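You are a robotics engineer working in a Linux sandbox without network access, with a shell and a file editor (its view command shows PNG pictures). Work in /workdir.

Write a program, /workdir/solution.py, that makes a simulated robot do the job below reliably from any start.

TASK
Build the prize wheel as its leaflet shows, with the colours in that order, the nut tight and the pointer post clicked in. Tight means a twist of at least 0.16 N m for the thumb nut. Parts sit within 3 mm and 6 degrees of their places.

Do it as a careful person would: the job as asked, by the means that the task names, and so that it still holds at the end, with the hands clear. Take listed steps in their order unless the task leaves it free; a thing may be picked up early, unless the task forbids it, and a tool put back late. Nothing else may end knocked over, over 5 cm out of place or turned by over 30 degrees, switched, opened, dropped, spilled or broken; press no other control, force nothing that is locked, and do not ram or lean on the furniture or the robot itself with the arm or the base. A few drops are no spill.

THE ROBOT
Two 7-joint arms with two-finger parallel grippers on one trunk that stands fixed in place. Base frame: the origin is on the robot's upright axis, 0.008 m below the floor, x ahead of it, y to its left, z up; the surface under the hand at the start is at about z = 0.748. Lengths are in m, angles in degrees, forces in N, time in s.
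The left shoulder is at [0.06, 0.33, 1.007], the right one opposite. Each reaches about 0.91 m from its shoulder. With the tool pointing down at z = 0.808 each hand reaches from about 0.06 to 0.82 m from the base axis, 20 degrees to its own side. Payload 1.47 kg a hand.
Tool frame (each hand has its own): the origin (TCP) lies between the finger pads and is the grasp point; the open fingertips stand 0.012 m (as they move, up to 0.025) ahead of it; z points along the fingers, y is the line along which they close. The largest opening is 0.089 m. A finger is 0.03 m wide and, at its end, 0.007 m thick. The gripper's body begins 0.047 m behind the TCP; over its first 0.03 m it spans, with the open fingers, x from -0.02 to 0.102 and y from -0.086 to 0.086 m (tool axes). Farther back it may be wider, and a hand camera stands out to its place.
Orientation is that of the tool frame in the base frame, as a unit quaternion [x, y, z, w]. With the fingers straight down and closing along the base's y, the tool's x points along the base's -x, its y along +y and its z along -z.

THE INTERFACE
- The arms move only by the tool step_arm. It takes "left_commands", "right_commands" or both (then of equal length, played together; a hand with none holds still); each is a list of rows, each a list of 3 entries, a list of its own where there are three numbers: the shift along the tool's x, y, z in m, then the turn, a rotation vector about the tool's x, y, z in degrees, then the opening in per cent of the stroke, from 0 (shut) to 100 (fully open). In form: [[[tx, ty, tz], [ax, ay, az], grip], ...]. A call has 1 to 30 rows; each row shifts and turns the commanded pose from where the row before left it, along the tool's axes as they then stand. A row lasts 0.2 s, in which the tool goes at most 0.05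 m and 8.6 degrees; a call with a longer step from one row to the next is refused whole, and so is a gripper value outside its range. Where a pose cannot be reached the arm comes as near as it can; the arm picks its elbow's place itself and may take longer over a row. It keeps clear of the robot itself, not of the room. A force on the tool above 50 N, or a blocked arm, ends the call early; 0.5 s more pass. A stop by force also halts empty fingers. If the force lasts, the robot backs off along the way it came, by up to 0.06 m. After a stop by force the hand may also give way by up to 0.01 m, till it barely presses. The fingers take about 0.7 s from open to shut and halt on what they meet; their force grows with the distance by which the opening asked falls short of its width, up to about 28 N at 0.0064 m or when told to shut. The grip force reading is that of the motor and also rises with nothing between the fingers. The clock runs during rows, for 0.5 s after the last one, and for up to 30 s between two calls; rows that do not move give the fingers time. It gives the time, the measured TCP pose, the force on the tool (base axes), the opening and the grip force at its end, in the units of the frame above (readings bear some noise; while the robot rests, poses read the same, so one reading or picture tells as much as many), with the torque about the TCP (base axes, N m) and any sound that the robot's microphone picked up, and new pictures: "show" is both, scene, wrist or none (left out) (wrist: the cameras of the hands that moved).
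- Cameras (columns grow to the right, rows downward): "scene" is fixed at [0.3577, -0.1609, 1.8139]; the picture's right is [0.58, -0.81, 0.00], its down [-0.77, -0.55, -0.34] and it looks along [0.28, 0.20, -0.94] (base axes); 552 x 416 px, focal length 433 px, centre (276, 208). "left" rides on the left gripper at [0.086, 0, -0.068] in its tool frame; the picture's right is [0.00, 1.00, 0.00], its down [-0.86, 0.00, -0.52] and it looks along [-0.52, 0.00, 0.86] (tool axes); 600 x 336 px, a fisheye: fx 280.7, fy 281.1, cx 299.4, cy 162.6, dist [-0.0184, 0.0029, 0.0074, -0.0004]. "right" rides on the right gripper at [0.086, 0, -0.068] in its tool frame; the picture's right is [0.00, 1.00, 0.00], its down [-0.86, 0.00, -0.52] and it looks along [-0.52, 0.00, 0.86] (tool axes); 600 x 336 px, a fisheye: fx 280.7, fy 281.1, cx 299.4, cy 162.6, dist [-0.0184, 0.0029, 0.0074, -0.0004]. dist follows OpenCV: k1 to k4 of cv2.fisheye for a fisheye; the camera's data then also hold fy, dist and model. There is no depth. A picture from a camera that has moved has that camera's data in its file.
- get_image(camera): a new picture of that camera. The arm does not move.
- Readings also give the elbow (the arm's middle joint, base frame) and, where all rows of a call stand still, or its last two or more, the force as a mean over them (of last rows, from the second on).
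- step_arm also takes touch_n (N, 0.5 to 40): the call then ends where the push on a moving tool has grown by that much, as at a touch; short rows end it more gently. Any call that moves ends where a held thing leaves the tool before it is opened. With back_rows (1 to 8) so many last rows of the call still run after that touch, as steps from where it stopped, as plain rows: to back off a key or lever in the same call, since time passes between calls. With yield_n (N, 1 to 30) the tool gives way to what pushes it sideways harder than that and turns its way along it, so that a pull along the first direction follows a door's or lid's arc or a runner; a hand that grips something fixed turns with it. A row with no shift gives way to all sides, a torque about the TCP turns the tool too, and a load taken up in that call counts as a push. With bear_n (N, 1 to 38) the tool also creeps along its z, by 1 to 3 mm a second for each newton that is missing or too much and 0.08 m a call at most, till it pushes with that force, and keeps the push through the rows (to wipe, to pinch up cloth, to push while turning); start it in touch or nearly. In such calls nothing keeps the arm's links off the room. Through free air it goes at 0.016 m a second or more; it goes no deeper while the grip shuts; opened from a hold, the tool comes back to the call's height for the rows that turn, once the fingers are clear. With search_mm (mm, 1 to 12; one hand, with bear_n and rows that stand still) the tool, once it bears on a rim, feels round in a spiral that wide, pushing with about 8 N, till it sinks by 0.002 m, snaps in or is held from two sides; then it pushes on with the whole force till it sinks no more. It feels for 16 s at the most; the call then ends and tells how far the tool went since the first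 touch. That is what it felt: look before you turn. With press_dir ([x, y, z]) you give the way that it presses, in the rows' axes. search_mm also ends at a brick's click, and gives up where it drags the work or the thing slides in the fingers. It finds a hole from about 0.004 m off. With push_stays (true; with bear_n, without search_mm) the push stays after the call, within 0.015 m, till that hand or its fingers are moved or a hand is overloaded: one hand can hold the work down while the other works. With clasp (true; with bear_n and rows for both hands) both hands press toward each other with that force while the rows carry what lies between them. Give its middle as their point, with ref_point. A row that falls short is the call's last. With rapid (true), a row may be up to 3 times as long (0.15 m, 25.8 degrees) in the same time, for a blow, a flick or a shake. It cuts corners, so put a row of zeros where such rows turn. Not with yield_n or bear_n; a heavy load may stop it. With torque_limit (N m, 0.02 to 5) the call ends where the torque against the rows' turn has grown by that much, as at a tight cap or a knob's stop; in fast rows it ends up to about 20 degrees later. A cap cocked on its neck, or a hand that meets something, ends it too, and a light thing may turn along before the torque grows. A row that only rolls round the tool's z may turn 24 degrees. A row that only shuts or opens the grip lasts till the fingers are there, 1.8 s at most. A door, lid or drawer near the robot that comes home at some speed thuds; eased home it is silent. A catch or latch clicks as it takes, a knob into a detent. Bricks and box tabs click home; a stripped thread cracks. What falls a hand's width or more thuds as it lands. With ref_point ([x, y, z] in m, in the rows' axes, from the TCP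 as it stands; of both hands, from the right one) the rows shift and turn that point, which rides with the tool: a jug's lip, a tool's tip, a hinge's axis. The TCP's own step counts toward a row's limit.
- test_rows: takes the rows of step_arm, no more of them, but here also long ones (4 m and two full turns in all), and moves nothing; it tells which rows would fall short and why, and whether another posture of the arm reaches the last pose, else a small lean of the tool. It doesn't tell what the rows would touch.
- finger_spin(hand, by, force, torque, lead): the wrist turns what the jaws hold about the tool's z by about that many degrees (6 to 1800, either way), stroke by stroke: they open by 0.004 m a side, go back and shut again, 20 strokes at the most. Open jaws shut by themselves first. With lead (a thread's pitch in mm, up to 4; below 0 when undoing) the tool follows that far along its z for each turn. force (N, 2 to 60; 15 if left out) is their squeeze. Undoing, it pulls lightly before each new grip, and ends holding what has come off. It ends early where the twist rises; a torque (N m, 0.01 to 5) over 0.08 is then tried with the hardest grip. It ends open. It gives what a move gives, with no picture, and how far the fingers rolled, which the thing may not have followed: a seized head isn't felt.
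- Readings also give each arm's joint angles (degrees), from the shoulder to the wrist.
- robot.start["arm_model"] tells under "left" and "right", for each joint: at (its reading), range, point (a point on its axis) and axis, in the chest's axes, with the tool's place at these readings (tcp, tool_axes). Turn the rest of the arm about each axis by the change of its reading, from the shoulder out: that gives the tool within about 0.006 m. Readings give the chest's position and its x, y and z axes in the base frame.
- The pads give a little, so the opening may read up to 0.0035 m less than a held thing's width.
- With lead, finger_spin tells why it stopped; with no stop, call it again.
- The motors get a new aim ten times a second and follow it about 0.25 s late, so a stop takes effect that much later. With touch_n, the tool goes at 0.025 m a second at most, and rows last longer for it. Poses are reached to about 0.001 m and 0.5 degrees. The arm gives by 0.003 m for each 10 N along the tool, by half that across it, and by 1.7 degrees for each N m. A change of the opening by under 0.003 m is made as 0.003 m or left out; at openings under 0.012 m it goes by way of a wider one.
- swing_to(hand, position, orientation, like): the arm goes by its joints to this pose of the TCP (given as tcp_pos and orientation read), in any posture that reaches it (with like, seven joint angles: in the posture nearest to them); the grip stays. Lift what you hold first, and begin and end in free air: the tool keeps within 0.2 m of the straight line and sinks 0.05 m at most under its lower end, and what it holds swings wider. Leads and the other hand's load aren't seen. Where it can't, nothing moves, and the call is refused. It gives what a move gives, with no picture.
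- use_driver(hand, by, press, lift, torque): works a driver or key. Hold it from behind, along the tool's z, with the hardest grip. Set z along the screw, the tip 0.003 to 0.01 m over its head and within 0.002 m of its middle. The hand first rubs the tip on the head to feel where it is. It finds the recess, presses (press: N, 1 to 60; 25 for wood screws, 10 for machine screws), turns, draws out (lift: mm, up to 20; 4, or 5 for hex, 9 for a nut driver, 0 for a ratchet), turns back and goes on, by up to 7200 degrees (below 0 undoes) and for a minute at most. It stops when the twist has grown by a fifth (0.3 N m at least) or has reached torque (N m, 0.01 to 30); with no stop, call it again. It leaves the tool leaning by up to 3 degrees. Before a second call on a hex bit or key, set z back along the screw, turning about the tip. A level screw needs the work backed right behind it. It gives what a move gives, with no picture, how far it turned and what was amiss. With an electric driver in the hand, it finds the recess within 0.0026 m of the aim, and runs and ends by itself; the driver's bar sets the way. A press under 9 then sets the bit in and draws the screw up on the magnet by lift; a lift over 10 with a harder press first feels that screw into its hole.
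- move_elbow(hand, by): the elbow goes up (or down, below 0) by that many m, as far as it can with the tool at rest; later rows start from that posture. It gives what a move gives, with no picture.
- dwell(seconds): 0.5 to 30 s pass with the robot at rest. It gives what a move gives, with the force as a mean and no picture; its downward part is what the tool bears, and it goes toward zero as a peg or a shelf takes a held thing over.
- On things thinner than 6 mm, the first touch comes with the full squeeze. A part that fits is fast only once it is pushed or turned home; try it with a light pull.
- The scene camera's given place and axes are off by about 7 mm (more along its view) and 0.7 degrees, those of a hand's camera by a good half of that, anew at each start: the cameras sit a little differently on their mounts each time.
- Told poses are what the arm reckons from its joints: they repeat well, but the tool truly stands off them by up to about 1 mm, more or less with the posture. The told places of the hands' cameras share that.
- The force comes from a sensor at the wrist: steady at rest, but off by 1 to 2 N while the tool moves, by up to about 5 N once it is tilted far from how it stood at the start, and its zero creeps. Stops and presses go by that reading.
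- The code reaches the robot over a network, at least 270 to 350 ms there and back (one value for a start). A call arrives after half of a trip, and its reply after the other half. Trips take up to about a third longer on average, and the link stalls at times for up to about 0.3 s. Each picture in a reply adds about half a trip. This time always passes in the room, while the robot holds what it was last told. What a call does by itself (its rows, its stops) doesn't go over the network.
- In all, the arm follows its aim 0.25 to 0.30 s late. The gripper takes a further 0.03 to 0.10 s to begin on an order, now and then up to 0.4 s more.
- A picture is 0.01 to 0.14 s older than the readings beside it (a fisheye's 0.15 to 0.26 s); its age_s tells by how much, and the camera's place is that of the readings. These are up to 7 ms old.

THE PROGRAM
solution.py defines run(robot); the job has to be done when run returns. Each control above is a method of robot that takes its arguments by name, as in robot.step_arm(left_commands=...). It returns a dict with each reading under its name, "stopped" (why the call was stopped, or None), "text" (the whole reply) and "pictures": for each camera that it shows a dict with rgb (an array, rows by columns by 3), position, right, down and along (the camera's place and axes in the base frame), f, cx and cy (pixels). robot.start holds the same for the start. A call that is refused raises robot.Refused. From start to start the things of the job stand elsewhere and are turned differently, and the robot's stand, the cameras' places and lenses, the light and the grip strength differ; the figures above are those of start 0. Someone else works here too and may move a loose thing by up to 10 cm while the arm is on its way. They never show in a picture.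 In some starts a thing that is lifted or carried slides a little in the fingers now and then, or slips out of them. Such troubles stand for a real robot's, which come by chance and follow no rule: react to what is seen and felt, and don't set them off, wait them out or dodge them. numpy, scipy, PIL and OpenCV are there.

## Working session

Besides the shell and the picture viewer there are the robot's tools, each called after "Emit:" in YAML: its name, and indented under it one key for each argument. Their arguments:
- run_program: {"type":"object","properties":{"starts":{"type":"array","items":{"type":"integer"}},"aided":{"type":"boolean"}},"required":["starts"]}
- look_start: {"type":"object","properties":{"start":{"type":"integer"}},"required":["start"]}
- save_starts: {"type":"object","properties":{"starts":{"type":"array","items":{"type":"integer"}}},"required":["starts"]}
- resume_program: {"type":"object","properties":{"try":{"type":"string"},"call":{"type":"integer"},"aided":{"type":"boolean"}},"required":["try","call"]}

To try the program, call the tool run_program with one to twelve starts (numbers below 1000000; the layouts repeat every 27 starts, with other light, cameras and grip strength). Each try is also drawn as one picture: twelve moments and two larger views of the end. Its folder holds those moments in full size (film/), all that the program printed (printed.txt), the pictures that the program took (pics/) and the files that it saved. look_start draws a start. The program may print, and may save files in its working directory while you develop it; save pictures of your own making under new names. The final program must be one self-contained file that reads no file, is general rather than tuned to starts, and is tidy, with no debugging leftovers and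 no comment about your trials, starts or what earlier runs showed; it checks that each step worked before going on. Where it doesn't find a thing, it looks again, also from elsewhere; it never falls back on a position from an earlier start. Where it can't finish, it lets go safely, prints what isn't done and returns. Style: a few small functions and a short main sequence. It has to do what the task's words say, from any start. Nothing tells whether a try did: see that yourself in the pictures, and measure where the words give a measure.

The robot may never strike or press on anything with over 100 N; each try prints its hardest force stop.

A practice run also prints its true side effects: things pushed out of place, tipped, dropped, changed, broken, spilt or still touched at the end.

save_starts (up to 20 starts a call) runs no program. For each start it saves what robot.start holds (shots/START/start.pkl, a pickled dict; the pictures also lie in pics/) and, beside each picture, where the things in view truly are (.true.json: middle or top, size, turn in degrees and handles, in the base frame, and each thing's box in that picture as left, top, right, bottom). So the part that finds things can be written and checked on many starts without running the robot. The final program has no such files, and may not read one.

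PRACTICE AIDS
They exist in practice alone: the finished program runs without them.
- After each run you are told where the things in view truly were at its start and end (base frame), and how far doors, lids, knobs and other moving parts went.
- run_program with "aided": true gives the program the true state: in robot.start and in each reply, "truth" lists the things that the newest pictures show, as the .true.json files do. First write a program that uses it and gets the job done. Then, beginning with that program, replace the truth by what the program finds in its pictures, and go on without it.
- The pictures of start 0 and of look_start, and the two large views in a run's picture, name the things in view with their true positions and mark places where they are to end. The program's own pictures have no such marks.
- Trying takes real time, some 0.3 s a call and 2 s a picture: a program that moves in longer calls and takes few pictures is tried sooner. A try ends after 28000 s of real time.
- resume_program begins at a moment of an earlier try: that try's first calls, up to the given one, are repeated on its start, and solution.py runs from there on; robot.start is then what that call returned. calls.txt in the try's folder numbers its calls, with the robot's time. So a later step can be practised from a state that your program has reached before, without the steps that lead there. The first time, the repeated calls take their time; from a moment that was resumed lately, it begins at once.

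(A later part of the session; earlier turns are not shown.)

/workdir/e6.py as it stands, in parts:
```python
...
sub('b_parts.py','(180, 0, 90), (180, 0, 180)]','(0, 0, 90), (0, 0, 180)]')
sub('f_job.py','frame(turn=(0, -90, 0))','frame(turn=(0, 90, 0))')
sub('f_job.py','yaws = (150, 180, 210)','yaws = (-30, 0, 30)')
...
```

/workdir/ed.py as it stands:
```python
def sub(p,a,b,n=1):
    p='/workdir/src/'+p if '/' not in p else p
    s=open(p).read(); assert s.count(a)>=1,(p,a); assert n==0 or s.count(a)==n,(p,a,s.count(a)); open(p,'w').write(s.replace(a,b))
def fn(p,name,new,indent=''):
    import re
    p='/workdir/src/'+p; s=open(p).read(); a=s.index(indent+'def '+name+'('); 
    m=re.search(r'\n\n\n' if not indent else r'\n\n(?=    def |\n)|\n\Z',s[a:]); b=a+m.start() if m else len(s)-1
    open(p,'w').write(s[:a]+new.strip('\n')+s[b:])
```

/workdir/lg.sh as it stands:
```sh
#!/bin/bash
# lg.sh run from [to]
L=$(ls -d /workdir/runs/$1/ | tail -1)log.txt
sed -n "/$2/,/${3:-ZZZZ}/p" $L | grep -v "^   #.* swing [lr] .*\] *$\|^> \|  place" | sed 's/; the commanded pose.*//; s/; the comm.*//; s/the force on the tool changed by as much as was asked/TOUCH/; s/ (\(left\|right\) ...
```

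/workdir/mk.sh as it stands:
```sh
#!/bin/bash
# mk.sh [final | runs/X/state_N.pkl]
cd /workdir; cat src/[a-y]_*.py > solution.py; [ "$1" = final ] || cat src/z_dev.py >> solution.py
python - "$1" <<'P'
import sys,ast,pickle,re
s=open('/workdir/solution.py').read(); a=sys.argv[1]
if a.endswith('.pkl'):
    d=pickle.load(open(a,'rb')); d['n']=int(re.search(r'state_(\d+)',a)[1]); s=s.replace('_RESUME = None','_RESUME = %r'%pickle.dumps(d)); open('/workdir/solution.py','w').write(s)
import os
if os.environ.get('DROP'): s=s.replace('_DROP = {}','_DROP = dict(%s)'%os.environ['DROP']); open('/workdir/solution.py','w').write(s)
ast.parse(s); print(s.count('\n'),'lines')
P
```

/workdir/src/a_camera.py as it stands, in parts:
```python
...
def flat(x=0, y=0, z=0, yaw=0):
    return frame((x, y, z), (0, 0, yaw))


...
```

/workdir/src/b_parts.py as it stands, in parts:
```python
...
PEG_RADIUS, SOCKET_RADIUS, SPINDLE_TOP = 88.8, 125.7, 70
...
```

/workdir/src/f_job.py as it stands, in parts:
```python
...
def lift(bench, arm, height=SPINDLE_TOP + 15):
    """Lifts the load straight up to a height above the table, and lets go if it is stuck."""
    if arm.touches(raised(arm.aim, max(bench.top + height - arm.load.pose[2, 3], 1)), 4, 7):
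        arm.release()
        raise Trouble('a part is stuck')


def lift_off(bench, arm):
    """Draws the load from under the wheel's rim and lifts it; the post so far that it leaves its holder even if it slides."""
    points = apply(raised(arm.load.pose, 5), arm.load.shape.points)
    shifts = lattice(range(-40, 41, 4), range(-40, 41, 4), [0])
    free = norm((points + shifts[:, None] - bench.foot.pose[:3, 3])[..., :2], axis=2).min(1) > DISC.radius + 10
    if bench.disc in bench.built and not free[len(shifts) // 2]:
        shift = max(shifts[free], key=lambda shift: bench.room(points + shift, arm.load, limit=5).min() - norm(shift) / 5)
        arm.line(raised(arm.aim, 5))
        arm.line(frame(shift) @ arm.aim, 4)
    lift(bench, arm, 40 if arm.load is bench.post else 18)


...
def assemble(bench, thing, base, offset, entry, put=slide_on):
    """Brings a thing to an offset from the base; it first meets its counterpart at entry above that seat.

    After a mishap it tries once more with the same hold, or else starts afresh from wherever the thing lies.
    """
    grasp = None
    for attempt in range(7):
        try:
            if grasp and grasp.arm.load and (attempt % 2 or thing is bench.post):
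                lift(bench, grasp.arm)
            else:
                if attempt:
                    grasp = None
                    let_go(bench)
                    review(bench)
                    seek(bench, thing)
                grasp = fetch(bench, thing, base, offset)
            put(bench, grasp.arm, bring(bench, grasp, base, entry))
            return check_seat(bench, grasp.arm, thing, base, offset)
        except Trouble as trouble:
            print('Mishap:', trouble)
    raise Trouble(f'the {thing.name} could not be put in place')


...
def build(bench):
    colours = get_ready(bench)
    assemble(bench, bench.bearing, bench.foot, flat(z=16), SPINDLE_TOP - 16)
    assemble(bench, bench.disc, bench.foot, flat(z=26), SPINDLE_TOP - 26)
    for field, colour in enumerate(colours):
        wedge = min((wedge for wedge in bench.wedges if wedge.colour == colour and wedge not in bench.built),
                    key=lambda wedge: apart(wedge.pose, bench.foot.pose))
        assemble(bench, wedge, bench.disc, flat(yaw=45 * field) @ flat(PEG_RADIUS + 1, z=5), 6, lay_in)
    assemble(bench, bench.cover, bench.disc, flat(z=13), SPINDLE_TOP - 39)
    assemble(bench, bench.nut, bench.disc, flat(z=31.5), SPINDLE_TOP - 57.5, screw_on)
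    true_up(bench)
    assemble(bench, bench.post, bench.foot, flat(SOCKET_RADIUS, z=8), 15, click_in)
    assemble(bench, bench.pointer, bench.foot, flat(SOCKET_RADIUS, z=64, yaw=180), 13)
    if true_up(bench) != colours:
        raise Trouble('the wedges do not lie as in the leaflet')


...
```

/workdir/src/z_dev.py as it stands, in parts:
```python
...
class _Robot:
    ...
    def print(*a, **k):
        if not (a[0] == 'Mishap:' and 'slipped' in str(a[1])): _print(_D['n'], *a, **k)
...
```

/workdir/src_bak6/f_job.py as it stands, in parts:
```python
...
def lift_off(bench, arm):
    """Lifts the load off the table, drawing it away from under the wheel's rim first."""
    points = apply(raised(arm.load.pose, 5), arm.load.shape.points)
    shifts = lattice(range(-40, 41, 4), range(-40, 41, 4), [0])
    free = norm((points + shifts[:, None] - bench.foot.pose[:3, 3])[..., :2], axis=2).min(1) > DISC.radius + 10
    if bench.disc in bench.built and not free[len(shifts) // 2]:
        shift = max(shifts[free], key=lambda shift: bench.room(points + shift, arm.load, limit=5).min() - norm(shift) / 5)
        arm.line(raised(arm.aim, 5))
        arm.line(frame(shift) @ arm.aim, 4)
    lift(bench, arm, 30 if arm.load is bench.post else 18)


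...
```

```bash
cd /workdir && W=150 ./lg.sh "053*" "# 383" "assemble pointer" | grep -v "fit disc 10\|fit foot 3" | head -90
```

```text
# 383 969.9 r 2 show: wrist [634.2 -1.4 935.7] F [-0.2, 0.1, 0.5] Tz -0.01 w 89.0 
 FIND post True shape 1 [750.5 -40.5 0. ] -129 lean 0 [(0.76, 1, 16), (0.76, 1, 12), (0.76, 1, 6), (0.76, 1, 0)]
< best_grasp post inf None cpu 0.0
< best_grasp post 1848.2 (right, 0, -30) cpu 0.0
< best_grasp post 54.5 (right, 180, 50) cpu 0.0
< relay_grasp post 54.5 (right, 180, 50) cpu 0.0
# 387 980.4 r 2 show: wrist [732.8 -62.5 840.7] F [-0.4, 0.4, 0.6] Tz -0.06 w 67.8 
 fit post 1 0.86 [-0.1 -0.1 0. ] [ 0. 0. -0.] at [750.5 -40.3 735.3] -128.9 
< locate post True
# 388 983.6 r 11 touch_n: 6 [745.3 -46.8 791.9] F [-0.5, 0.6, 0.5] Tz -0.08 w 25.0 
# 389 986.0 r 7 touch_n: 5 [745. -48. 764.3] F [-0.1, 0.4, 0.6] Tz -0.03 w 25.0 
# 390 987.3 r 1 [744.8 -47.7 764.2] F [-0.3, 0.3, 0.6] Tz -0.04 w 17.9 
# 391 992.5 r 22 touch_n: 7 [745.2 -47.1 849.5] F [-0.3, 0.4, 0.1] Tz -0.06 w 17.9 
# 398 1007.4 r 30 touch_n: 3 [432.5 30. 769.1] F [1.3, 0.2, 1.1] Tz 0.05 w 17.9 [row 26: TOUCH
# 399 1008.7 r 1 [431.5 29.7 769.8] F [1.1, 0.2, 1.6] Tz 0.06 w 30.1 
# 400 1010.4 r 4 [430.9 29.5 818.7] F [-0.1, 0.7, 0.4] Tz 0.12 w 30.1 
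# 410 1028.4 l 2 show: wrist [407.9 12.8 935.7] F [1.7, 0.9, -0.5] Tz -0.09 w 89.0 
# 412 1031.4 l 2 show: wrist [462.2 83.7 935.6] F [1.2, 0.9, -0.7] Tz -0.07 w 89.0 
 FIND post True shape 1 [421.6 32.8 0. ] -3 lean 0 [(0.72, 1, 17), (0.72, 1, 16), (0.72, 1, 13), (0.71, 1, 12)]
< best_grasp post 63.6 (left, 0, 10) cpu 0.0
< best_grasp post 46.4 (right, 180, -30) cpu 0.0
< relay_grasp post 46.4 (right, 180, -30) cpu 0.0
# 420 1049.6 r 2 show: wrist [406.7 33.1 847.6] F [-0.2, 0.3, 0.5] Tz -0.01 w 67.8 
 fit post 1 0.66 [ 0.3 -0.4 0. ] [ 0. 0. -0.] at [421.9 32.4 735.3] -2.6 
< locate post True
# 421 1053.2 r 12 touch_n: 6 [419.4 33.1 794.6] F [-0.2, 0.4, 0.6] Tz -0.02 w 25.0 
# 422 1055.4 r 7 touch_n: 5 [420. 32.7 765.8] F [-0.1, 0.5, 0.6] Tz -0.03 w 25.0 
# 423 1056.7 r 1 [419.7 32.5 765.8] F [-0.2, 0.3, 0.8] Tz -0.02 w 17.9 
# 424 1062.0 r 22 touch_n: 7 [419.5 32.5 850.1] F [0.0, 0.3, -0.1] Tz -0.02 w 17.9 
# 433 1082.0 r 30 touch_n: 3 [398.7 10. 774.8] F [-0.3, -0.1, 1.1] Tz -0.07 w 17.9 [row 28: TOUCH
# 434 1083.4 r 1 [399. 9.1 774.8] F [-0.4, 0.4, 0.6] Tz -0.07 w 30.1 
# 435 1085.0 r 4 [399.1 8.8 824.4] F [-0.4, 0.0, 0.5] Tz -0.04 w 30.1 
! TROUBLE seek post the right arm has no clear way
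# 436 1086.6 r 1 [398.9 9.1 824.6] F [-0.6, 0.3, 0.5] Tz -0.09 w 41.9 
# 437 1088.3 r 4 [399. 8.7 884.1] F [-0.5, 0.5, 0.5] Tz -0.08 w 41.9 
# 438 1089.8 r 1 [399.2 8.9 884.2] F [-0.3, 0.5, 0.6] Tz -0.07 w 89.0 
# 440 1093.8 r 2 show: wrist [558.7 -30.6 935.5] F [0.0, 0.6, 0.5] Tz -0.03 w 89.0 
# 447 1107.5 l 2 show: wrist [365. 11.8 935.3] F [1.5, 1.1, -0.8] Tz -0.09 w 89.0 
# 449 1111.2 l 2 show: wrist [423.5 79.6 935.5] F [1.4, 0.7, -0.5] Tz -0.07 w 89.0 
 FIND post True shape 0 [415.8 26.5 0. ] 45 lean 0 [(0.54, 0, 0), (0.39, 2, 22), (0.38, 2, 14), (0.37, 2, 6)]
< best_grasp post 7.8 (right, 0, 10) cpu 0.0
# 456 1128.3 r 2 show: wrist [412.6 23.5 879.3] F [0.0, 0.5, 0.5] Tz -0.01 w 67.8 
 fit post 1 0.51 [0.7 0.4 0. ] [0. 0. 0.] at [416. 27.3 735.3] 45.3 
< locate post True
# 457 1129.7 r 2 touch_n: 6 [416.5 27.8 871.4] F [-0.2, 0.6, 0.6] Tz -0.01 w 32.0 
# 458 1134.6 r 20 touch_n: 5 [416.1 27.8 794.8] F [-0.1, 0.6, 0.5] Tz -0.01 w 32.0 
# 459 1136.2 r 1 [416.1 27.7 794.9] F [0.2, 0.5, 0.9] Tz -0.01 w 17.9 
# 460 1139.3 r 11 touch_n: 7 [415.7 27.3 835.6] F [-0.1, 0.7, 0.0] Tz -0.02 w 17.9 
< fetch post foot 7.8 (right, 0, 10) cpu 0.1
# 466 1149.5 r 2 show: wrist [710.5 -14.3 840.2] F [0.0, 0.4, 0.0] Tz -0.01 w 17.9 
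 fit post 1 0.62 [-0.7 0.5 -1.3] [ 0. -1.1 -0. ] at [709.6 -14.2 779.3] -0.0 
 fit post 1 0.62 [-0.8 0.5 6.8] [ 0. -1.1 0. ] at [709.6 -14.2 779.4] -0.0 
 fit post 1 0.3 [ 1.9 -0.2 -3.9] [ 0. -0.4 0. ] at [712.3 -14.9 758.7] -0.0 
# 467 1151.2 r 3 touch_n: 5 [713. -15. 828.7] F [-0.1, 0.6, 0.8] Tz -0.01 w 17.9 
# 468 1153.9 r 15 touch_n: 3 [713.1 -14.6 813.5] F [1.0, 1.2, 0.0] Tz 0.01 w 17.9 [row 10: TOUCH
# 469 1156.9 r 10 bear_n: 4 [712.9 -14.7 804.1] F [0.3, 0.7, 2.7] Tz 0.0 w 17.9 
# 470 1159.8 r 10 bear_n: 20, yield_n: 1.5 [712.4 -15.1 802.8] F [-0.9, 0.1, 18.5] Tz -0.02 w 17.9 [heard: snap]
# 472 1162.3 r 1 [712.3 -15.2 802.6] F [0.0, 0.5, 0.5] Tz -0.01 w 30.1 
# 473 1164.0 r 4 [712.4 -15.1 832.5] F [-0.1, 0.5, 0.3] Tz -0.01 w 30.1 
# 474 1165.6 r 3 [707.7 -14.8 887.4] F [0.0, 0.5, 0.3] Tz -0.01 w 88.3 
# 475 1166.8 r 2 show: wrist [707.8 -14.8 887.2] F [-0.1, 0.5, 0.4] Tz -0.01 w 88.3 
 fit post 1 0.52 [ 2.7 -0.1 0. ] [0. 0. 0.] at [711.5 -14.9 743.3] -0.2 
 fit foot 4 0.47 [ 0.2 -0. 0. ] [ 0. 0. -0.] at [583.4 -14.4 735.3] -0.2 
```

```bash
cd /workdir && python - <<'E'
from ed import sub
sub('f_job.py', "    lift(bench, arm, 40 if arm.load is bench.post else 18)", "    for height in (40, 52) if arm.load is bench.post else [18]:\n        lift(bench, arm, height)")
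sub('f_job.py', '''"""Draws the load from under the wheel's rim and lifts it; the post so far that it leaves its holder even if it slides."""''',
 '''"""Lifts the load off the table, drawing it away from under the wheel's rim first.

    The post goes up in two stages, so that one that slides down to its tenon is noticed while it is still in its holder.
    """''')
sub('f_job.py', "flat(SOCKET_RADIUS, z=8), 15, click_in)", "flat(SOCKET_RADIUS, z=8), 22, click_in)")
sub('f_job.py', "it first meets its counterpart at entry above that seat.", "it may meet its counterpart from entry above that seat on.")
import numpy as np
r=np.random.default_rng(5); lay=list(r.permutation(27))+list(r.permutation(27))+list(r.permutation(27))
print([int(27*r.integers(200,36000)+l) for l in lay])
E
./mk.sh
```

```text
[542977, 657524, 237508, 310016, 722043, 196215, 657272, 918435, 666750, 630017, 453732, 940951, 219883, 349372, 624932, 638298, 108916, 162247, 674510, 818034, 619552, 907726, 369333, 324113, 777270, 45104, 192950, 191857, 382812, 157033, 776682, 823678, 373188, 33762, 694843, 109553, 597465, 170751, 914967, 660308, 963956, 601739, 704913, 368798, 787216, 114569, 153170, 353626, 694486, 474675, 824698, 915455, 393212, 415192, 540168, 629304, 468880, 587405, 931912, 714880, 312080, 416546, 394061, 150746, 6288, 770915, 411534, 345430, 615739, 550596, 909139, 600277, 898227, 564767, 321834, 317313, 961230, 571859, 186802, 808409, 801154]
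1488 lines
```

Emit:
run_program:
  starts: [542977,657524,237508,310016,722043,196215,657272,918435,666750,630017,453732,940951]

```text
start 542977: the program ran to its end; ended at 1513 s after 559 calls; force stops 0; side effects: none; picture: runs/054_start542977/film.png
truly, at the start (base frame, m): spindle foot middle [0.506, -0.007, 0.769], turned 93.0 degrees; thrust bearing middle [0.761, 0.139, 0.739], turned 72.0 degrees; ribbed disc middle [0.478, -0.268, 0.748], turned 26.0 degrees; red prize wedge middle [0.656, 0.23, 0.747], turned 94.0 degrees; yellow prize wedge middle [0.513, 0.318, 0.747], turned -63.0 degrees; blue prize wedge middle [0.562, 0.14, 0.747], turned -91.0 degrees; green prize wedge middle [0.75, 0.377, 0.747], turned 80.0 degrees; red prize wedge middle [0.67, 0.137, 0.747], turned -83.0 degrees; yellow prize wedge middle [0.534, 0.434, 0.747], turned -159.0 degrees; blue prize wedge middle [0.652, 0.31, 0.747], turned -86.0 degrees; green prize wedge middle [0.543, 0.223, 0.747], turned 94.0 degrees; hub cover middle [0.643, 0.399, 0.743], turned 70.0 degrees; red pointer middle [0.92, -0.217, 0.742], turned 140.0 degrees; thumb nut middle [0.677, 0.04, 0.742], turned 122.0 degrees; pointer post middle [0.768, -0.103, 0.773], turned -86.0 degrees; red plug middle [0.426, 0.577, 0.741], turned -176.0 degrees
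truly, at the end (base frame, m): spindle foot middle [0.506, -0.007, 0.769], turned 93.0 degrees; ribbed disc middle [0.536, -0.005, 0.774], turned 49.0 degrees; red prize wedge middle [0.598, -0.001, 0.778], turned -86.0 degrees; yellow prize wedge middle [0.495, -0.051, 0.778], turned 139.0 degrees; blue prize wedge middle [0.54, -0.066, 0.778], turned -177.0 degrees; green prize wedge middle [0.491, 0.035, 0.778], turned 49.0 degrees; red prize wedge middle [0.476, -0.009, 0.778], turned 93.0 degrees; yellow prize wedge middle [0.577, 0.041, 0.778], turned -42.0 degrees; blue prize wedge middle [0.533, 0.056, 0.778], turned 4.0 degrees; green prize wedge middle [0.581, -0.045, 0.778], turned -131.0 degrees; hub cover middle [0.537, -0.006, 0.782], turned 44.0 degrees; red pointer middle [0.43, -0.011, 0.806], turned 93.0 degrees; thumb nut middle [0.536, -0.005, 0.8], turned -115.0 degrees; pointer post middle [0.41, -0.012, 0.777], turned -87.0 degrees; blue plug middle [0.338, 0.567, 0.74], turned -176.0 degrees; red plug middle [0.426, 0.577, 0.741], turned -176.0 degrees
# 237 Mishap: the yellow wedge slipped out
# 411 Mishap: the pointer slipped out
# 518 Mishap: the right arm has no clear way
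calls 559 cpu 268

start 657524: the program ran to its end; ended at 968 s after 403 calls; force stops 0; side effects: none; picture: runs/054_start657524/film.png
truly, at the start (base frame, m): spindle foot middle [0.622, 0.056, 0.773], turned -88.0 degrees; thrust bearing middle [0.719, 0.216, 0.743], turned 107.0 degrees; ribbed disc middle [0.538, -0.198, 0.752], turned -16.0 degrees; red prize wedge middle [0.63, 0.286, 0.751], turned 92.0 degrees; yellow prize wedge middle [0.325, 0.311, 0.751], turned -175.0 degrees; blue prize wedge middle [0.821, 0.39, 0.751], turned -91.0 degrees; green prize wedge middle [0.663, 0.452, 0.751], turned 99.0 degrees; red prize wedge middle [0.613, 0.19, 0.751], turned -91.0 degrees; yellow prize wedge middle [0.464, 0.423, 0.751], turned -143.0 degrees; blue prize wedge middle [0.629, 0.366, 0.751], turned -88.0 degrees; green prize wedge middle [0.451, 0.27, 0.751], turned 94.0 degrees; hub cover middle [0.438, 0.162, 0.747], turned 26.0 degrees; red pointer middle [0.81, -0.297, 0.746], turned 12.0 degrees; thumb nut middle [0.458, 0.061, 0.746], turned -93.0 degrees; pointer post middle [0.73, -0.051, 0.777], turned -88.0 degrees; red plug middle [0.413, 0.642, 0.745], turned -178.0 degrees
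truly, at the end (base frame, m): spindle foot middle [0.622, 0.056, 0.773], turned -89.0 degrees; ribbed disc middle [0.592, 0.055, 0.778], turned 3.0 degrees; red prize wedge middle [0.531, 0.052, 0.782], turned 92.0 degrees; yellow prize wedge middle [0.633, 0.1, 0.782], turned -43.0 degrees; blue prize wedge middle [0.595, -0.006, 0.782], turned -177.0 degrees; green prize wedge middle [0.637, 0.014, 0.782], turned -132.0 degrees; red prize wedge middle [0.652, 0.058, 0.782], turned -87.0 degrees; yellow prize wedge middle [0.551, 0.011, 0.782], turned 138.0 degrees; blue prize wedge middle [0.589, 0.116, 0.782], turned 3.0 degrees; green prize wedge middle [0.547, 0.096, 0.782], turned 48.0 degrees; hub cover middle [0.592, 0.055, 0.786], turned 28.0 degrees; red pointer middle [0.698, 0.057, 0.81], turned -88.0 degrees; thumb nut middle [0.591, 0.055, 0.804], turned 23.0 degrees; pointer post middle [0.718, 0.058, 0.781], turned -89.0 degrees; blue plug middle [0.325, 0.635, 0.744], turned -178.0 degrees; red plug middle [0.413, 0.642, 0.745], turned -178.0 degrees
calls 403 cpu 77

start 237508: the program ran to its end; ended at 1401 s after 556 calls; force stops 0; side effects: none; picture: runs/054_start237508/film.png
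truly, at the start (base frame, m): spindle foot middle [0.682, 0.06, 0.778], turned -88.0 degrees; thrust bearing middle [0.784, 0.169, 0.748], turned 91.0 degrees; ribbed disc middle [0.545, -0.173, 0.757], turned 170.0 degrees; red prize wedge middle [0.687, 0.29, 0.756], turned 92.0 degrees; yellow prize wedge middle [0.541, 0.361, 0.756], turned -97.0 degrees; blue prize wedge middle [0.485, 0.094, 0.756], turned 58.0 degrees; green prize wedge middle [0.65, 0.504, 0.756], turned 54.0 degrees; red prize wedge middle [0.693, 0.203, 0.756], turned -84.0 degrees; yellow prize wedge middle [0.543, 0.463, 0.756], turned -176.0 degrees; blue prize wedge middle [0.728, 0.378, 0.756], turned -81.0 degrees; green prize wedge middle [0.569, 0.24, 0.756], turned 93.0 degrees; hub cover middle [0.779, 0.256, 0.752], turned 103.0 degrees; red pointer middle [0.884, -0.193, 0.751], turned -158.0 degrees; thumb nut middle [0.491, 0.187, 0.751], turned -55.0 degrees; pointer post middle [0.791, -0.046, 0.782], turned -88.0 degrees
truly, at the end (base frame, m): spindle foot middle [0.681, 0.06, 0.778], turned -88.0 degrees; ribbed disc middle [0.651, 0.058, 0.783], turned -178.0 degrees; red prize wedge middle [0.59, 0.056, 0.787], turned 92.0 degrees; yellow prize wedge middle [0.692, 0.102, 0.787], turned -43.0 degrees; blue prize wedge middle [0.649, 0.12, 0.787], turned 2.0 degrees; green prize wedge middle [0.695, 0.017, 0.787], turned -133.0 degrees; red prize wedge middle [0.71, 0.06, 0.787], turned -88.0 degrees; yellow prize wedge middle [0.609, 0.014, 0.787], turned 137.0 degrees; blue prize wedge middle [0.653, -0.002, 0.787], turned -178.0 degrees; green prize wedge middle [0.607, 0.099, 0.787], turned 47.0 degrees; hub cover middle [0.651, 0.058, 0.791], turned 105.0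 degrees; red pointer middle [0.884, -0.193, 0.751], turned -158.0 degrees; thumb nut middle [0.651, 0.059, 0.809], turned 86.0 degrees; pointer post middle [0.759, 0.063, 0.79], turned -88.0 degrees; blue plug middle [0.377, 0.635, 0.749], turned -178.0 degrees; red plug middle [0.464, 0.643, 0.75], turned -178.0 degrees
# 327 Mishap: the post does not go on
# 345 Mishap: the post did not click
# 384 Mishap: the hand met something above the post
# 424 Mishap: the hand met something above the post
# 468 Mishap: the hand met something above the post
# 509 Mishap: the hand met something above the post
# 549 Mishap: the hand met something above the post
# 549 Not done: the post could not be put in place. Still loose: post, pointer.
calls 556 cpu 238

start 310016: the program ran to its end; ended at 1159 s after 471 calls; force stops 0; side effects: none; picture: runs/054_start310016/film.png
truly, at the start (base frame, m): spindle foot middle [0.662, -0.101, 0.783], turned -92.0 degrees; thrust bearing middle [0.771, 0.002, 0.753], turned 87.0 degrees; ribbed disc middle [0.515, -0.326, 0.761], turned 104.0 degrees; red prize wedge middle [0.674, 0.18, 0.76], turned -77.0 degrees; yellow prize wedge middle [0.459, -0.083, 0.76], turned -73.0 degrees; blue prize wedge middle [0.519, 0.082, 0.76], turned -105.0 degrees; green prize wedge middle [0.694, 0.342, 0.76], turned 166.0 degrees; red prize wedge middle [0.64, 0.078, 0.76], turned -97.0 degrees; yellow prize wedge middle [0.399, 0.209, 0.76], turned -145.0 degrees; blue prize wedge middle [0.891, 0.237, 0.76], turned -18.0 degrees; green prize wedge middle [0.563, 0.184, 0.76], turned -9.0 degrees; hub cover middle [0.786, 0.067, 0.757], turned 89.0 degrees; red pointer middle [0.748, -0.393, 0.756], turned 74.0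 degrees; thumb nut middle [0.607, 0.296, 0.756], turned 160.0 degrees; pointer post middle [0.762, -0.215, 0.786], turned -92.0 degrees; blue plug middle [0.406, 0.497, 0.754], turned 178.0 degrees
truly, at the end (base frame, m): spindle foot middle [0.662, -0.101, 0.783], turned -92.0 degrees; ribbed disc middle [0.632, -0.1, 0.787], turned 132.0 degrees; red prize wedge middle [0.571, -0.097, 0.791], turned 87.0 degrees; yellow prize wedge middle [0.677, -0.059, 0.791], turned -47.0 degrees; blue prize wedge middle [0.634, -0.039, 0.791], turned -3.0 degrees; green prize wedge middle [0.673, -0.144, 0.791], turned -138.0 degrees; red prize wedge middle [0.692, -0.103, 0.791], turned -93.0 degrees; yellow prize wedge middle [0.587, -0.141, 0.791], turned 132.0 degrees; blue prize wedge middle [0.629, -0.16, 0.791], turned 177.0 degrees; green prize wedge middle [0.591, -0.055, 0.791], turned 42.0 degrees; hub cover middle [0.632, -0.099, 0.796], turned 86.0 degrees; red pointer middle [0.738, -0.104, 0.82], turned -92.0 degrees; thumb nut middle [0.632, -0.099, 0.814], turned -57.0 degrees; pointer post middle [0.758, -0.105, 0.79], turned -92.0 degrees; blue plug middle [0.406, 0.497, 0.754], turned 178.0 degrees; yellow plug middle [0.453, 0.564, 0.755], turned 178.0 degrees
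# 220 Mishap: the fingers missed the yellow wedge
calls 471 cpu 89

start 722043: the program ran to its end; ended at 1083 s after 420 calls; force stops 0; side effects: none; picture: runs/054_start722043/film.png
truly, at the start (base frame, m): spindle foot middle [0.659, -0.02, 0.773], turned -91.0 degrees; thrust bearing middle [0.759, 0.092, 0.743], turned 78.0 degrees; ribbed disc middle [0.461, -0.261, 0.752], turned 141.0 degrees; red prize wedge middle [0.675, 0.249, 0.751], turned 45.0 degrees; yellow prize wedge middle [0.564, 0.291, 0.751], turned -91.0 degrees; blue prize wedge middle [0.468, 0.074, 0.751], turned -96.0 degrees; green prize wedge middle [0.638, 0.42, 0.751], turned 24.0 degrees; red prize wedge middle [0.662, 0.121, 0.751], turned -87.0 degrees; yellow prize wedge middle [0.393, 0.253, 0.751], turned 78.0 degrees; blue prize wedge middle [0.416, 0.394, 0.751], turned 111.0 degrees; green prize wedge middle [0.541, 0.19, 0.751], turned 102.0 degrees; hub cover middle [0.777, 0.162, 0.747], turned 94.0 degrees; red pointer middle [0.777, -0.329, 0.746], turned 108.0 degrees; thumb nut middle [0.775, 0.283, 0.746], turned 161.0 degrees; pointer post middle [0.762, -0.131, 0.777], turned -91.0 degrees; prize wheel leaflet middle [0.924, -0.018, 0.871], turned -92.0 degrees
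truly, at the end (base frame, m): spindle foot middle [0.659, -0.02, 0.773], turned -91.0 degrees; ribbed disc middle [0.629, -0.02, 0.778], turned 134.0 degrees; red prize wedge middle [0.568, -0.019, 0.782], turned 88.0 degrees; yellow prize wedge middle [0.673, 0.022, 0.782], turned -46.0 degrees; blue prize wedge middle [0.63, 0.041, 0.782], turned -2.0 degrees; green prize wedge middle [0.671, -0.064, 0.782], turned -136.0 degrees; red prize wedge middle [0.69, -0.022, 0.782], turned -91.0 degrees; yellow prize wedge middle [0.585, -0.062, 0.782], turned 134.0 degrees; blue prize wedge middle [0.628, -0.081, 0.782], turned 179.0 degrees; green prize wedge middle [0.587, 0.024, 0.782], turned 44.0 degrees; hub cover middle [0.629, -0.02, 0.786], turned 92.0 degrees; red pointer middle [0.735, -0.021, 0.81], turned -91.0 degrees; thumb nut middle [0.629, -0.02, 0.804], turned -50.0 degrees; pointer post middle [0.756, -0.021, 0.781], turned -91.0 degrees; blue plug middle [0.385, 0.57, 0.744], turned 179.0 degrees; red plug middle [0.473, 0.573, 0.745], turned 179.0 degrees
calls 420 cpu 78

start 196215: the program ran to its end; ended at 1058 s after 437 calls; force stops 0; side effects: none; picture: runs/054_start196215/film.png
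truly, at the start (base frame, m): spindle foot middle [0.672, -0.053, 0.777], turned -84.0 degrees; thrust bearing middle [0.77, 0.231, 0.747], turned -84.0 degrees; ribbed disc middle [0.594, -0.309, 0.756], turned 164.0 degrees; red prize wedge middle [0.663, 0.177, 0.755], turned 96.0 degrees; yellow prize wedge middle [0.81, 0.359, 0.755], turned 24.0 degrees; blue prize wedge middle [0.409, 0.262, 0.755], turned -56.0 degrees; green prize wedge middle [0.648, 0.392, 0.755], turned 47.0 degrees; red prize wedge middle [0.671, 0.091, 0.755], turned -77.0 degrees; yellow prize wedge middle [0.533, 0.317, 0.755], turned -13.0 degrees; blue prize wedge middle [0.659, 0.272, 0.755], turned -98.0 degrees; green prize wedge middle [0.461, -0.002, 0.755], turned -140.0 degrees; hub cover middle [0.756, 0.14, 0.751], turned 98.0 degrees; red pointer middle [0.818, -0.286, 0.75], turned -157.0 degrees; thumb nut middle [0.552, 0.062, 0.75], turned 51.0 degrees; pointer post middle [0.787, -0.152, 0.781], turned -84.0 degrees; blue plug middle [0.333, 0.503, 0.748], turned -174.0 degrees
truly, at the end (base frame, m): spindle foot middle [0.671, -0.053, 0.777], turned -84.0 degrees; ribbed disc middle [0.641, -0.056, 0.782], turned -174.0 degrees; red prize wedge middle [0.58, -0.062, 0.786], turned 96.0 degrees; yellow prize wedge middle [0.603, -0.103, 0.786], turned 141.0 degrees; blue prize wedge middle [0.647, -0.116, 0.786], turned -174.0 degrees; green prize wedge middle [0.689, -0.094, 0.786], turned -129.0 degrees; red prize wedge middle [0.702, -0.05, 0.786], turned -84.0 degrees; yellow prize wedge middle [0.679, -0.009, 0.786], turned -39.0 degrees; blue prize wedge middle [0.635, 0.005, 0.786], turned 6.0 degrees; green prize wedge middle [0.594, -0.018, 0.786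], turned 51.0 degrees; hub cover middle [0.641, -0.056, 0.79], turned 104.0 degrees; red pointer middle [0.747, -0.046, 0.814], turned -83.0 degrees; thumb nut middle [0.641, -0.056, 0.808], turned -124.0 degrees; pointer post middle [0.767, -0.044, 0.785], turned -84.0 degrees; blue plug middle [0.333, 0.503, 0.748], turned -174.0 degrees; red plug middle [0.42, 0.516, 0.749], turned -174.0 degrees
calls 437 cpu 79

start 657272: the program ran to its end; ended at 1075 s after 436 calls; force stops 0; side effects: none; picture: runs/054_start657272/film.png
truly, at the start (base frame, m): spindle foot middle [0.679, -0.039, 0.779], turned -93.0 degrees; thrust bearing middle [0.506, 0.176, 0.749], turned -141.0 degrees; ribbed disc middle [0.521, -0.261, 0.757], turned -98.0 degrees; red prize wedge middle [0.707, 0.189, 0.756], turned 87.0 degrees; yellow prize wedge middle [0.598, 0.276, 0.756], turned -93.0 degrees; blue prize wedge middle [0.456, -0.007, 0.756], turned -37.0 degrees; green prize wedge middle [0.697, 0.288, 0.756], turned -16.0 degrees; red prize wedge middle [0.701, 0.1, 0.756], turned -105.0 degrees; yellow prize wedge middle [0.694, 0.411, 0.756], turned 112.0 degrees; blue prize wedge middle [0.846, 0.246, 0.756], turned 66.0 degrees; green prize wedge middle [0.597, 0.188, 0.756], turned 89.0 degrees; hub cover middle [0.82, 0.364, 0.753], turned 154.0 degrees; red pointer middle [0.748, -0.34, 0.752], turned -24.0 degrees; thumb nut middle [0.406, 0.233, 0.752], turned 154.0 degrees; pointer post middle [0.776, -0.155, 0.782], turned -93.0 degrees; lane divider middle [0.629, -0.448, 0.776], turned -93.0 degrees
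truly, at the end (base frame, m): spindle foot middle [0.678, -0.04, 0.779], turned -94.0 degrees; ribbed disc middle [0.648, -0.037, 0.783], turned -94.0 degrees; red prize wedge middle [0.587, -0.033, 0.787], turned 86.0 degrees; yellow prize wedge middle [0.694, 0.003, 0.787], turned -49.0 degrees; blue prize wedge middle [0.652, 0.023, 0.787], turned -4.0 degrees; green prize wedge middle [0.689, -0.083, 0.787], turned -139.0 degrees; red prize wedge middle [0.709, -0.042, 0.787], turned -94.0 degrees; yellow prize wedge middle [0.602, -0.078, 0.787], turned 132.0 degrees; blue prize wedge middle [0.644, -0.098, 0.787], turned 176.0 degrees; green prize wedge middle [0.608, 0.008, 0.787], turned 41.0 degrees; hub cover middle [0.648, -0.038, 0.792], turned 151.0 degrees; red pointer middle [0.754, -0.044, 0.816], turned -93.0 degrees; thumb nut middle [0.648, -0.038, 0.81], turned -70.0 degrees; pointer post middle [0.775, -0.046, 0.786], turned -94.0 degrees; blue plug middle [0.432, 0.563, 0.75], turned 177.0 degrees; red plug middle [0.521, 0.562, 0.75], turned 177.0 degrees
# 142 Mishap: the fingers missed the yellow wedge
# 262 Mishap: the blue wedge slipped out
calls 436 cpu 97

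start 918435: the program ran to its end; ended at 989 s after 402 calls; force stops 0; side effects: none; picture: runs/054_start918435/film.png
truly, at the start (base frame, m): spindle foot middle [0.67, 0.035, 0.782], turned -91.0 degrees; thrust bearing middle [0.766, 0.226, 0.752], turned -169.0 degrees; ribbed disc middle [0.54, -0.216, 0.761], turned -169.0 degrees; red prize wedge middle [0.684, 0.282, 0.76], turned 92.0 degrees; yellow prize wedge middle [0.44, 0.324, 0.76], turned 164.0 degrees; blue prize wedge middle [0.382, 0.107, 0.76], turned -98.0 degrees; green prize wedge middle [0.882, 0.267, 0.76], turned 128.0 degrees; red prize wedge middle [0.638, 0.174, 0.76], turned -93.0 degrees; yellow prize wedge middle [0.525, 0.487, 0.76], turned 57.0 degrees; blue prize wedge middle [0.736, 0.394, 0.76], turned 103.0 degrees; green prize wedge middle [0.525, 0.209, 0.76], turned 76.0 degrees; hub cover middle [0.494, 0.099, 0.756], turned 178.0 degrees; red pointer middle [0.703, -0.229, 0.755], turned -159.0 degrees; thumb nut middle [0.556, 0.332, 0.755], turned -33.0 degrees; pointer post middle [0.773, -0.076, 0.786], turned -91.0 degrees; lane divider middle [0.639, -0.376, 0.779], turned -91.0 degrees
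truly, at the end (base frame, m): spindle foot middle [0.67, 0.035, 0.782], turned -91.0 degrees; ribbed disc middle [0.64, 0.035, 0.787], turned 180.0 degrees; red prize wedge middle [0.579, 0.036, 0.791], turned 90.0 degrees; yellow prize wedge middle [0.683, 0.078, 0.791], turned -45.0 degrees; blue prize wedge middle [0.64, 0.096, 0.791], turned 0.0 degrees; green prize wedge middle [0.682, -0.008, 0.791], turned -135.0 degrees; red prize wedge middle [0.701, 0.034, 0.791], turned -90.0 degrees; yellow prize wedge middle [0.596, -0.008, 0.791], turned 135.0 degrees; blue prize wedge middle [0.639, -0.026, 0.791], turned 179.0 degrees; green prize wedge middle [0.598, 0.078, 0.791], turned 45.0 degrees; hub cover middle [0.639, 0.035, 0.795], turned 178.0 degrees; red pointer middle [0.746, 0.034, 0.82], turned -91.0 degrees; thumb nut middle [0.639, 0.035, 0.813], turned 92.0 degrees; pointer post middle [0.766, 0.034, 0.79], turned -91.0 degrees; blue plug middle [0.396, 0.625, 0.753], turned 179.0 degrees; red plug middle [0.484, 0.629, 0.754], turned 179.0 degrees
calls 402 cpu 77

start 666750: the program ran to its end; ended at 1003 s after 402 calls; force stops 0; side effects: none; picture: runs/054_start666750/film.png
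truly, at the start (base frame, m): spindle foot middle [0.649, 0.085, 0.778], turned -87.0 degrees; thrust bearing middle [0.753, 0.227, 0.748], turned 2.0 degrees; ribbed disc middle [0.518, -0.143, 0.757], turned 13.0 degrees; red prize wedge middle [0.643, 0.368, 0.756], turned 63.0 degrees; yellow prize wedge middle [0.499, 0.346, 0.756], turned -66.0 degrees; blue prize wedge middle [0.506, 0.226, 0.756], turned 83.0 degrees; green prize wedge middle [0.636, 0.49, 0.756], turned 101.0 degrees; red prize wedge middle [0.638, 0.231, 0.756], turned -100.0 degrees; yellow prize wedge middle [0.531, 0.47, 0.756], turned 93.0 degrees; blue prize wedge middle [0.34, 0.458, 0.756], turned -142.0 degrees; green prize wedge middle [0.467, 0.124, 0.756], turned 96.0 degrees; hub cover middle [0.905, 0.406, 0.752], turned 48.0 degrees; red pointer middle [0.88, -0.207, 0.751], turned -13.0 degrees; thumb nut middle [0.754, 0.37, 0.751], turned 125.0 degrees; pointer post middle [0.759, -0.02, 0.782], turned -87.0 degrees; blue plug middle [0.34, 0.658, 0.749], turned -177.0 degrees
truly, at the end (base frame, m): spindle foot middle [0.648, 0.085, 0.778], turned -87.0 degrees; ribbed disc middle [0.618, 0.084, 0.783], turned 3.0 degrees; red prize wedge middle [0.557, 0.08, 0.787], turned 93.0 degrees; yellow prize wedge middle [0.658, 0.129, 0.787], turned -41.0 degrees; blue prize wedge middle [0.614, 0.144, 0.787], turned 3.0 degrees; green prize wedge middle [0.663, 0.042, 0.787], turned -132.0 degrees; red prize wedge middle [0.679, 0.087, 0.787], turned -87.0 degrees; yellow prize wedge middle [0.577, 0.038, 0.787], turned 138.0 degrees; blue prize wedge middle [0.621, 0.023, 0.787], turned -177.0 degrees; green prize wedge middle [0.573, 0.124, 0.787], turned 48.0 degrees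; hub cover middle [0.618, 0.084, 0.791], turned 50.0 degrees; red pointer middle [0.724, 0.089, 0.815], turned -87.0 degrees; thumb nut middle [0.617, 0.084, 0.809], turned -115.0 degrees; pointer post middle [0.744, 0.09, 0.786], turned -87.0 degrees; blue plug middle [0.34, 0.658, 0.749], turned -177.0 degrees; red plug middle [0.428, 0.667, 0.75], turned -177.0 degrees
calls 402 cpu 79

start 630017: the program ran to its end; ended at 948 s after 383 calls; force stops 0; side effects: none; picture: runs/054_start630017/film.png
truly, at the start (base frame, m): spindle foot middle [0.636, -0.053, 0.773], turned -87.0 degrees; thrust bearing middle [0.475, -0.039, 0.743], turned -74.0 degrees; ribbed disc middle [0.564, -0.281, 0.751], turned 79.0 degrees; red prize wedge middle [0.639, 0.177, 0.75], turned 93.0 degrees; yellow prize wedge middle [0.526, 0.24, 0.75], turned -88.0 degrees; blue prize wedge middle [0.458, 0.127, 0.75], turned -170.0 degrees; green prize wedge middle [0.661, 0.364, 0.75], turned -6.0 degrees; red prize wedge middle [0.642, 0.087, 0.75], turned -96.0 degrees; yellow prize wedge middle [0.516, 0.331, 0.75], turned 93.0 degrees; blue prize wedge middle [0.635, 0.257, 0.75], turned -87.0 degrees; green prize wedge middle [0.378, 0.322, 0.75], turned -136.0 degrees; hub cover middle [0.787, 0.268, 0.747], turned -21.0 degrees; red pointer middle [0.782, -0.352, 0.746], turned -148.0 degrees; thumb nut middle [0.741, 0.107, 0.746], turned -118.0 degrees; pointer post middle [0.746, -0.157, 0.776], turned -87.0 degrees; red plug middle [0.412, 0.527, 0.744], turned -177.0 degrees
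truly, at the end (base frame, m): spindle foot middle [0.636, -0.053, 0.773], turned -87.0 degrees; ribbed disc middle [0.606, -0.054, 0.777], turned 93.0 degrees; red prize wedge middle [0.545, -0.057, 0.781], turned 93.0 degrees; yellow prize wedge middle [0.647, -0.01, 0.781], turned -42.0 degrees; blue prize wedge middle [0.603, 0.006, 0.781], turned 2.0 degrees; green prize wedge middle [0.651, -0.095, 0.781], turned -132.0 degrees; red prize wedge middle [0.666, -0.052, 0.781], turned -87.0 degrees; yellow prize wedge middle [0.565, -0.1, 0.781], turned 138.0 degrees; blue prize wedge middle [0.609, -0.114, 0.781], turned -177.0 degrees; green prize wedge middle [0.561, -0.014, 0.781], turned 47.0 degrees; hub cover middle [0.606, -0.055, 0.786], turned -18.0 degrees; red pointer middle [0.712, -0.049, 0.81], turned -87.0 degrees; thumb nut middle [0.606, -0.055, 0.804], turned 140.0 degrees; pointer post middle [0.733, -0.048, 0.78], turned -87.0 degrees; blue plug middle [0.325, 0.518, 0.744], turned -177.0 degrees; red plug middle [0.412, 0.527, 0.744], turned -177.0 degrees
calls 383 cpu 78

start 453732: the program ran to its end; ended at 993 s after 395 calls; force stops 0; side effects: none; picture: runs/054_start453732/film.png
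truly, at the start (base frame, m): spindle foot middle [0.644, -0.112, 0.776], turned -93.0 degrees; thrust bearing middle [0.63, 0.02, 0.746], turned 80.0 degrees; ribbed disc middle [0.592, -0.327, 0.755], turned -100.0 degrees; red prize wedge middle [0.667, 0.105, 0.754], turned 78.0 degrees; yellow prize wedge middle [0.825, 0.23, 0.754], turned -166.0 degrees; blue prize wedge middle [0.455, -0.073, 0.754], turned 81.0 degrees; green prize wedge middle [0.639, 0.293, 0.754], turned 102.0 degrees; red prize wedge middle [0.506, 0.037, 0.754], turned -105.0 degrees; yellow prize wedge middle [0.444, 0.204, 0.754], turned -82.0 degrees; blue prize wedge middle [0.675, 0.197, 0.754], turned -93.0 degrees; green prize wedge middle [0.57, 0.155, 0.754], turned -5.0 degrees; hub cover middle [0.738, 0.01, 0.75], turned 7.0 degrees; red pointer middle [0.895, -0.359, 0.749], turned -5.0 degrees; thumb nut middle [0.413, 0.074, 0.749], turned -29.0 degrees; pointer post middle [0.743, -0.228, 0.78], turned -93.0 degrees; blue plug middle [0.393, 0.488, 0.747], turned 177.0 degrees
truly, at the end (base frame, m): spindle foot middle [0.644, -0.113, 0.776], turned -93.0 degrees; ribbed disc middle [0.613, -0.111, 0.781], turned -94.0 degrees; red prize wedge middle [0.553, -0.107, 0.785], turned 86.0 degrees; yellow prize wedge middle [0.568, -0.151, 0.785], turned 131.0 degrees; blue prize wedge middle [0.617, -0.051, 0.785], turned -4.0 degrees; green prize wedge middle [0.653, -0.156, 0.785], turned -139.0 degrees; red prize wedge middle [0.674, -0.115, 0.785], turned -94.0 degrees; yellow prize wedge middle [0.659, -0.071, 0.785], turned -49.0 degrees; blue prize wedge middle [0.61, -0.172, 0.785], turned 176.0 degrees; green prize wedge middle [0.573, -0.066, 0.785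], turned 41.0 degrees; hub cover middle [0.613, -0.111, 0.789], turned 4.0 degrees; red pointer middle [0.72, -0.117, 0.814], turned -93.0 degrees; thumb nut middle [0.613, -0.111, 0.807], turned 107.0 degrees; pointer post middle [0.74, -0.118, 0.784], turned -93.0 degrees; blue plug middle [0.393, 0.488, 0.747], turned 177.0 degrees; yellow plug middle [0.441, 0.554, 0.748], turned 177.0 degrees
calls 395 cpu 79

start 940951: the program ran to its end; ended at 1003 s after 410 calls; force stops 0; side effects: none; picture: runs/054_start940951/film.png
truly, at the start (base frame, m): spindle foot middle [0.665, -0.13, 0.773], turned -90.0 degrees; thrust bearing middle [0.777, -0.001, 0.743], turned -116.0 degrees; ribbed disc middle [0.601, -0.361, 0.752], turned -84.0 degrees; red prize wedge middle [0.678, 0.1, 0.751], turned 90.0 degrees; yellow prize wedge middle [0.612, 0.285, 0.751], turned -178.0 degrees; blue prize wedge middle [0.512, 0.012, 0.751], turned -102.0 degrees; green prize wedge middle [0.724, 0.276, 0.751], turned 96.0 degrees; red prize wedge middle [0.644, 0.013, 0.751], turned -99.0 degrees; yellow prize wedge middle [0.393, 0.28, 0.751], turned -96.0 degrees; blue prize wedge middle [0.574, 0.171, 0.751], turned -76.0 degrees; green prize wedge middle [0.428, 0.122, 0.751], turned -65.0 degrees; hub cover middle [0.771, 0.147, 0.747], turned -26.0 degrees; red pointer middle [0.758, -0.417, 0.746], turned -160.0 degrees; thumb nut middle [0.85, 0.174, 0.746], turned 71.0 degrees; pointer post middle [0.771, -0.239, 0.777], turned -90.0 degrees; blue plug middle [0.38, 0.455, 0.744], turned -180.0 degrees
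truly, at the end (base frame, m): spindle foot middle [0.665, -0.13, 0.773], turned -90.0 degrees; ribbed disc middle [0.635, -0.13, 0.778], turned -89.0 degrees; red prize wedge middle [0.574, -0.131, 0.782], turned 91.0 degrees; yellow prize wedge middle [0.678, -0.086, 0.782], turned -44.0 degrees; blue prize wedge middle [0.634, -0.068, 0.782], turned 0.0 degrees; green prize wedge middle [0.679, -0.173, 0.782], turned -134.0 degrees; red prize wedge middle [0.696, -0.129, 0.782], turned -89.0 degrees; yellow prize wedge middle [0.592, -0.174, 0.782], turned 136.0 degrees; blue prize wedge middle [0.636, -0.191, 0.782], turned -179.0 degrees; green prize wedge middle [0.592, -0.088, 0.782], turned 46.0 degrees; hub cover middle [0.635, -0.13, 0.786], turned -26.0 degrees; red pointer middle [0.742, -0.129, 0.81], turned -90.0 degrees; thumb nut middle [0.635, -0.13, 0.804], turned -159.0 degrees; pointer post middle [0.762, -0.129, 0.781], turned -90.0 degrees; blue plug middle [0.38, 0.455, 0.744], turned -180.0 degrees; yellow plug middle [0.424, 0.523, 0.745], turned -180.0 degrees
calls 410 cpu 76
```

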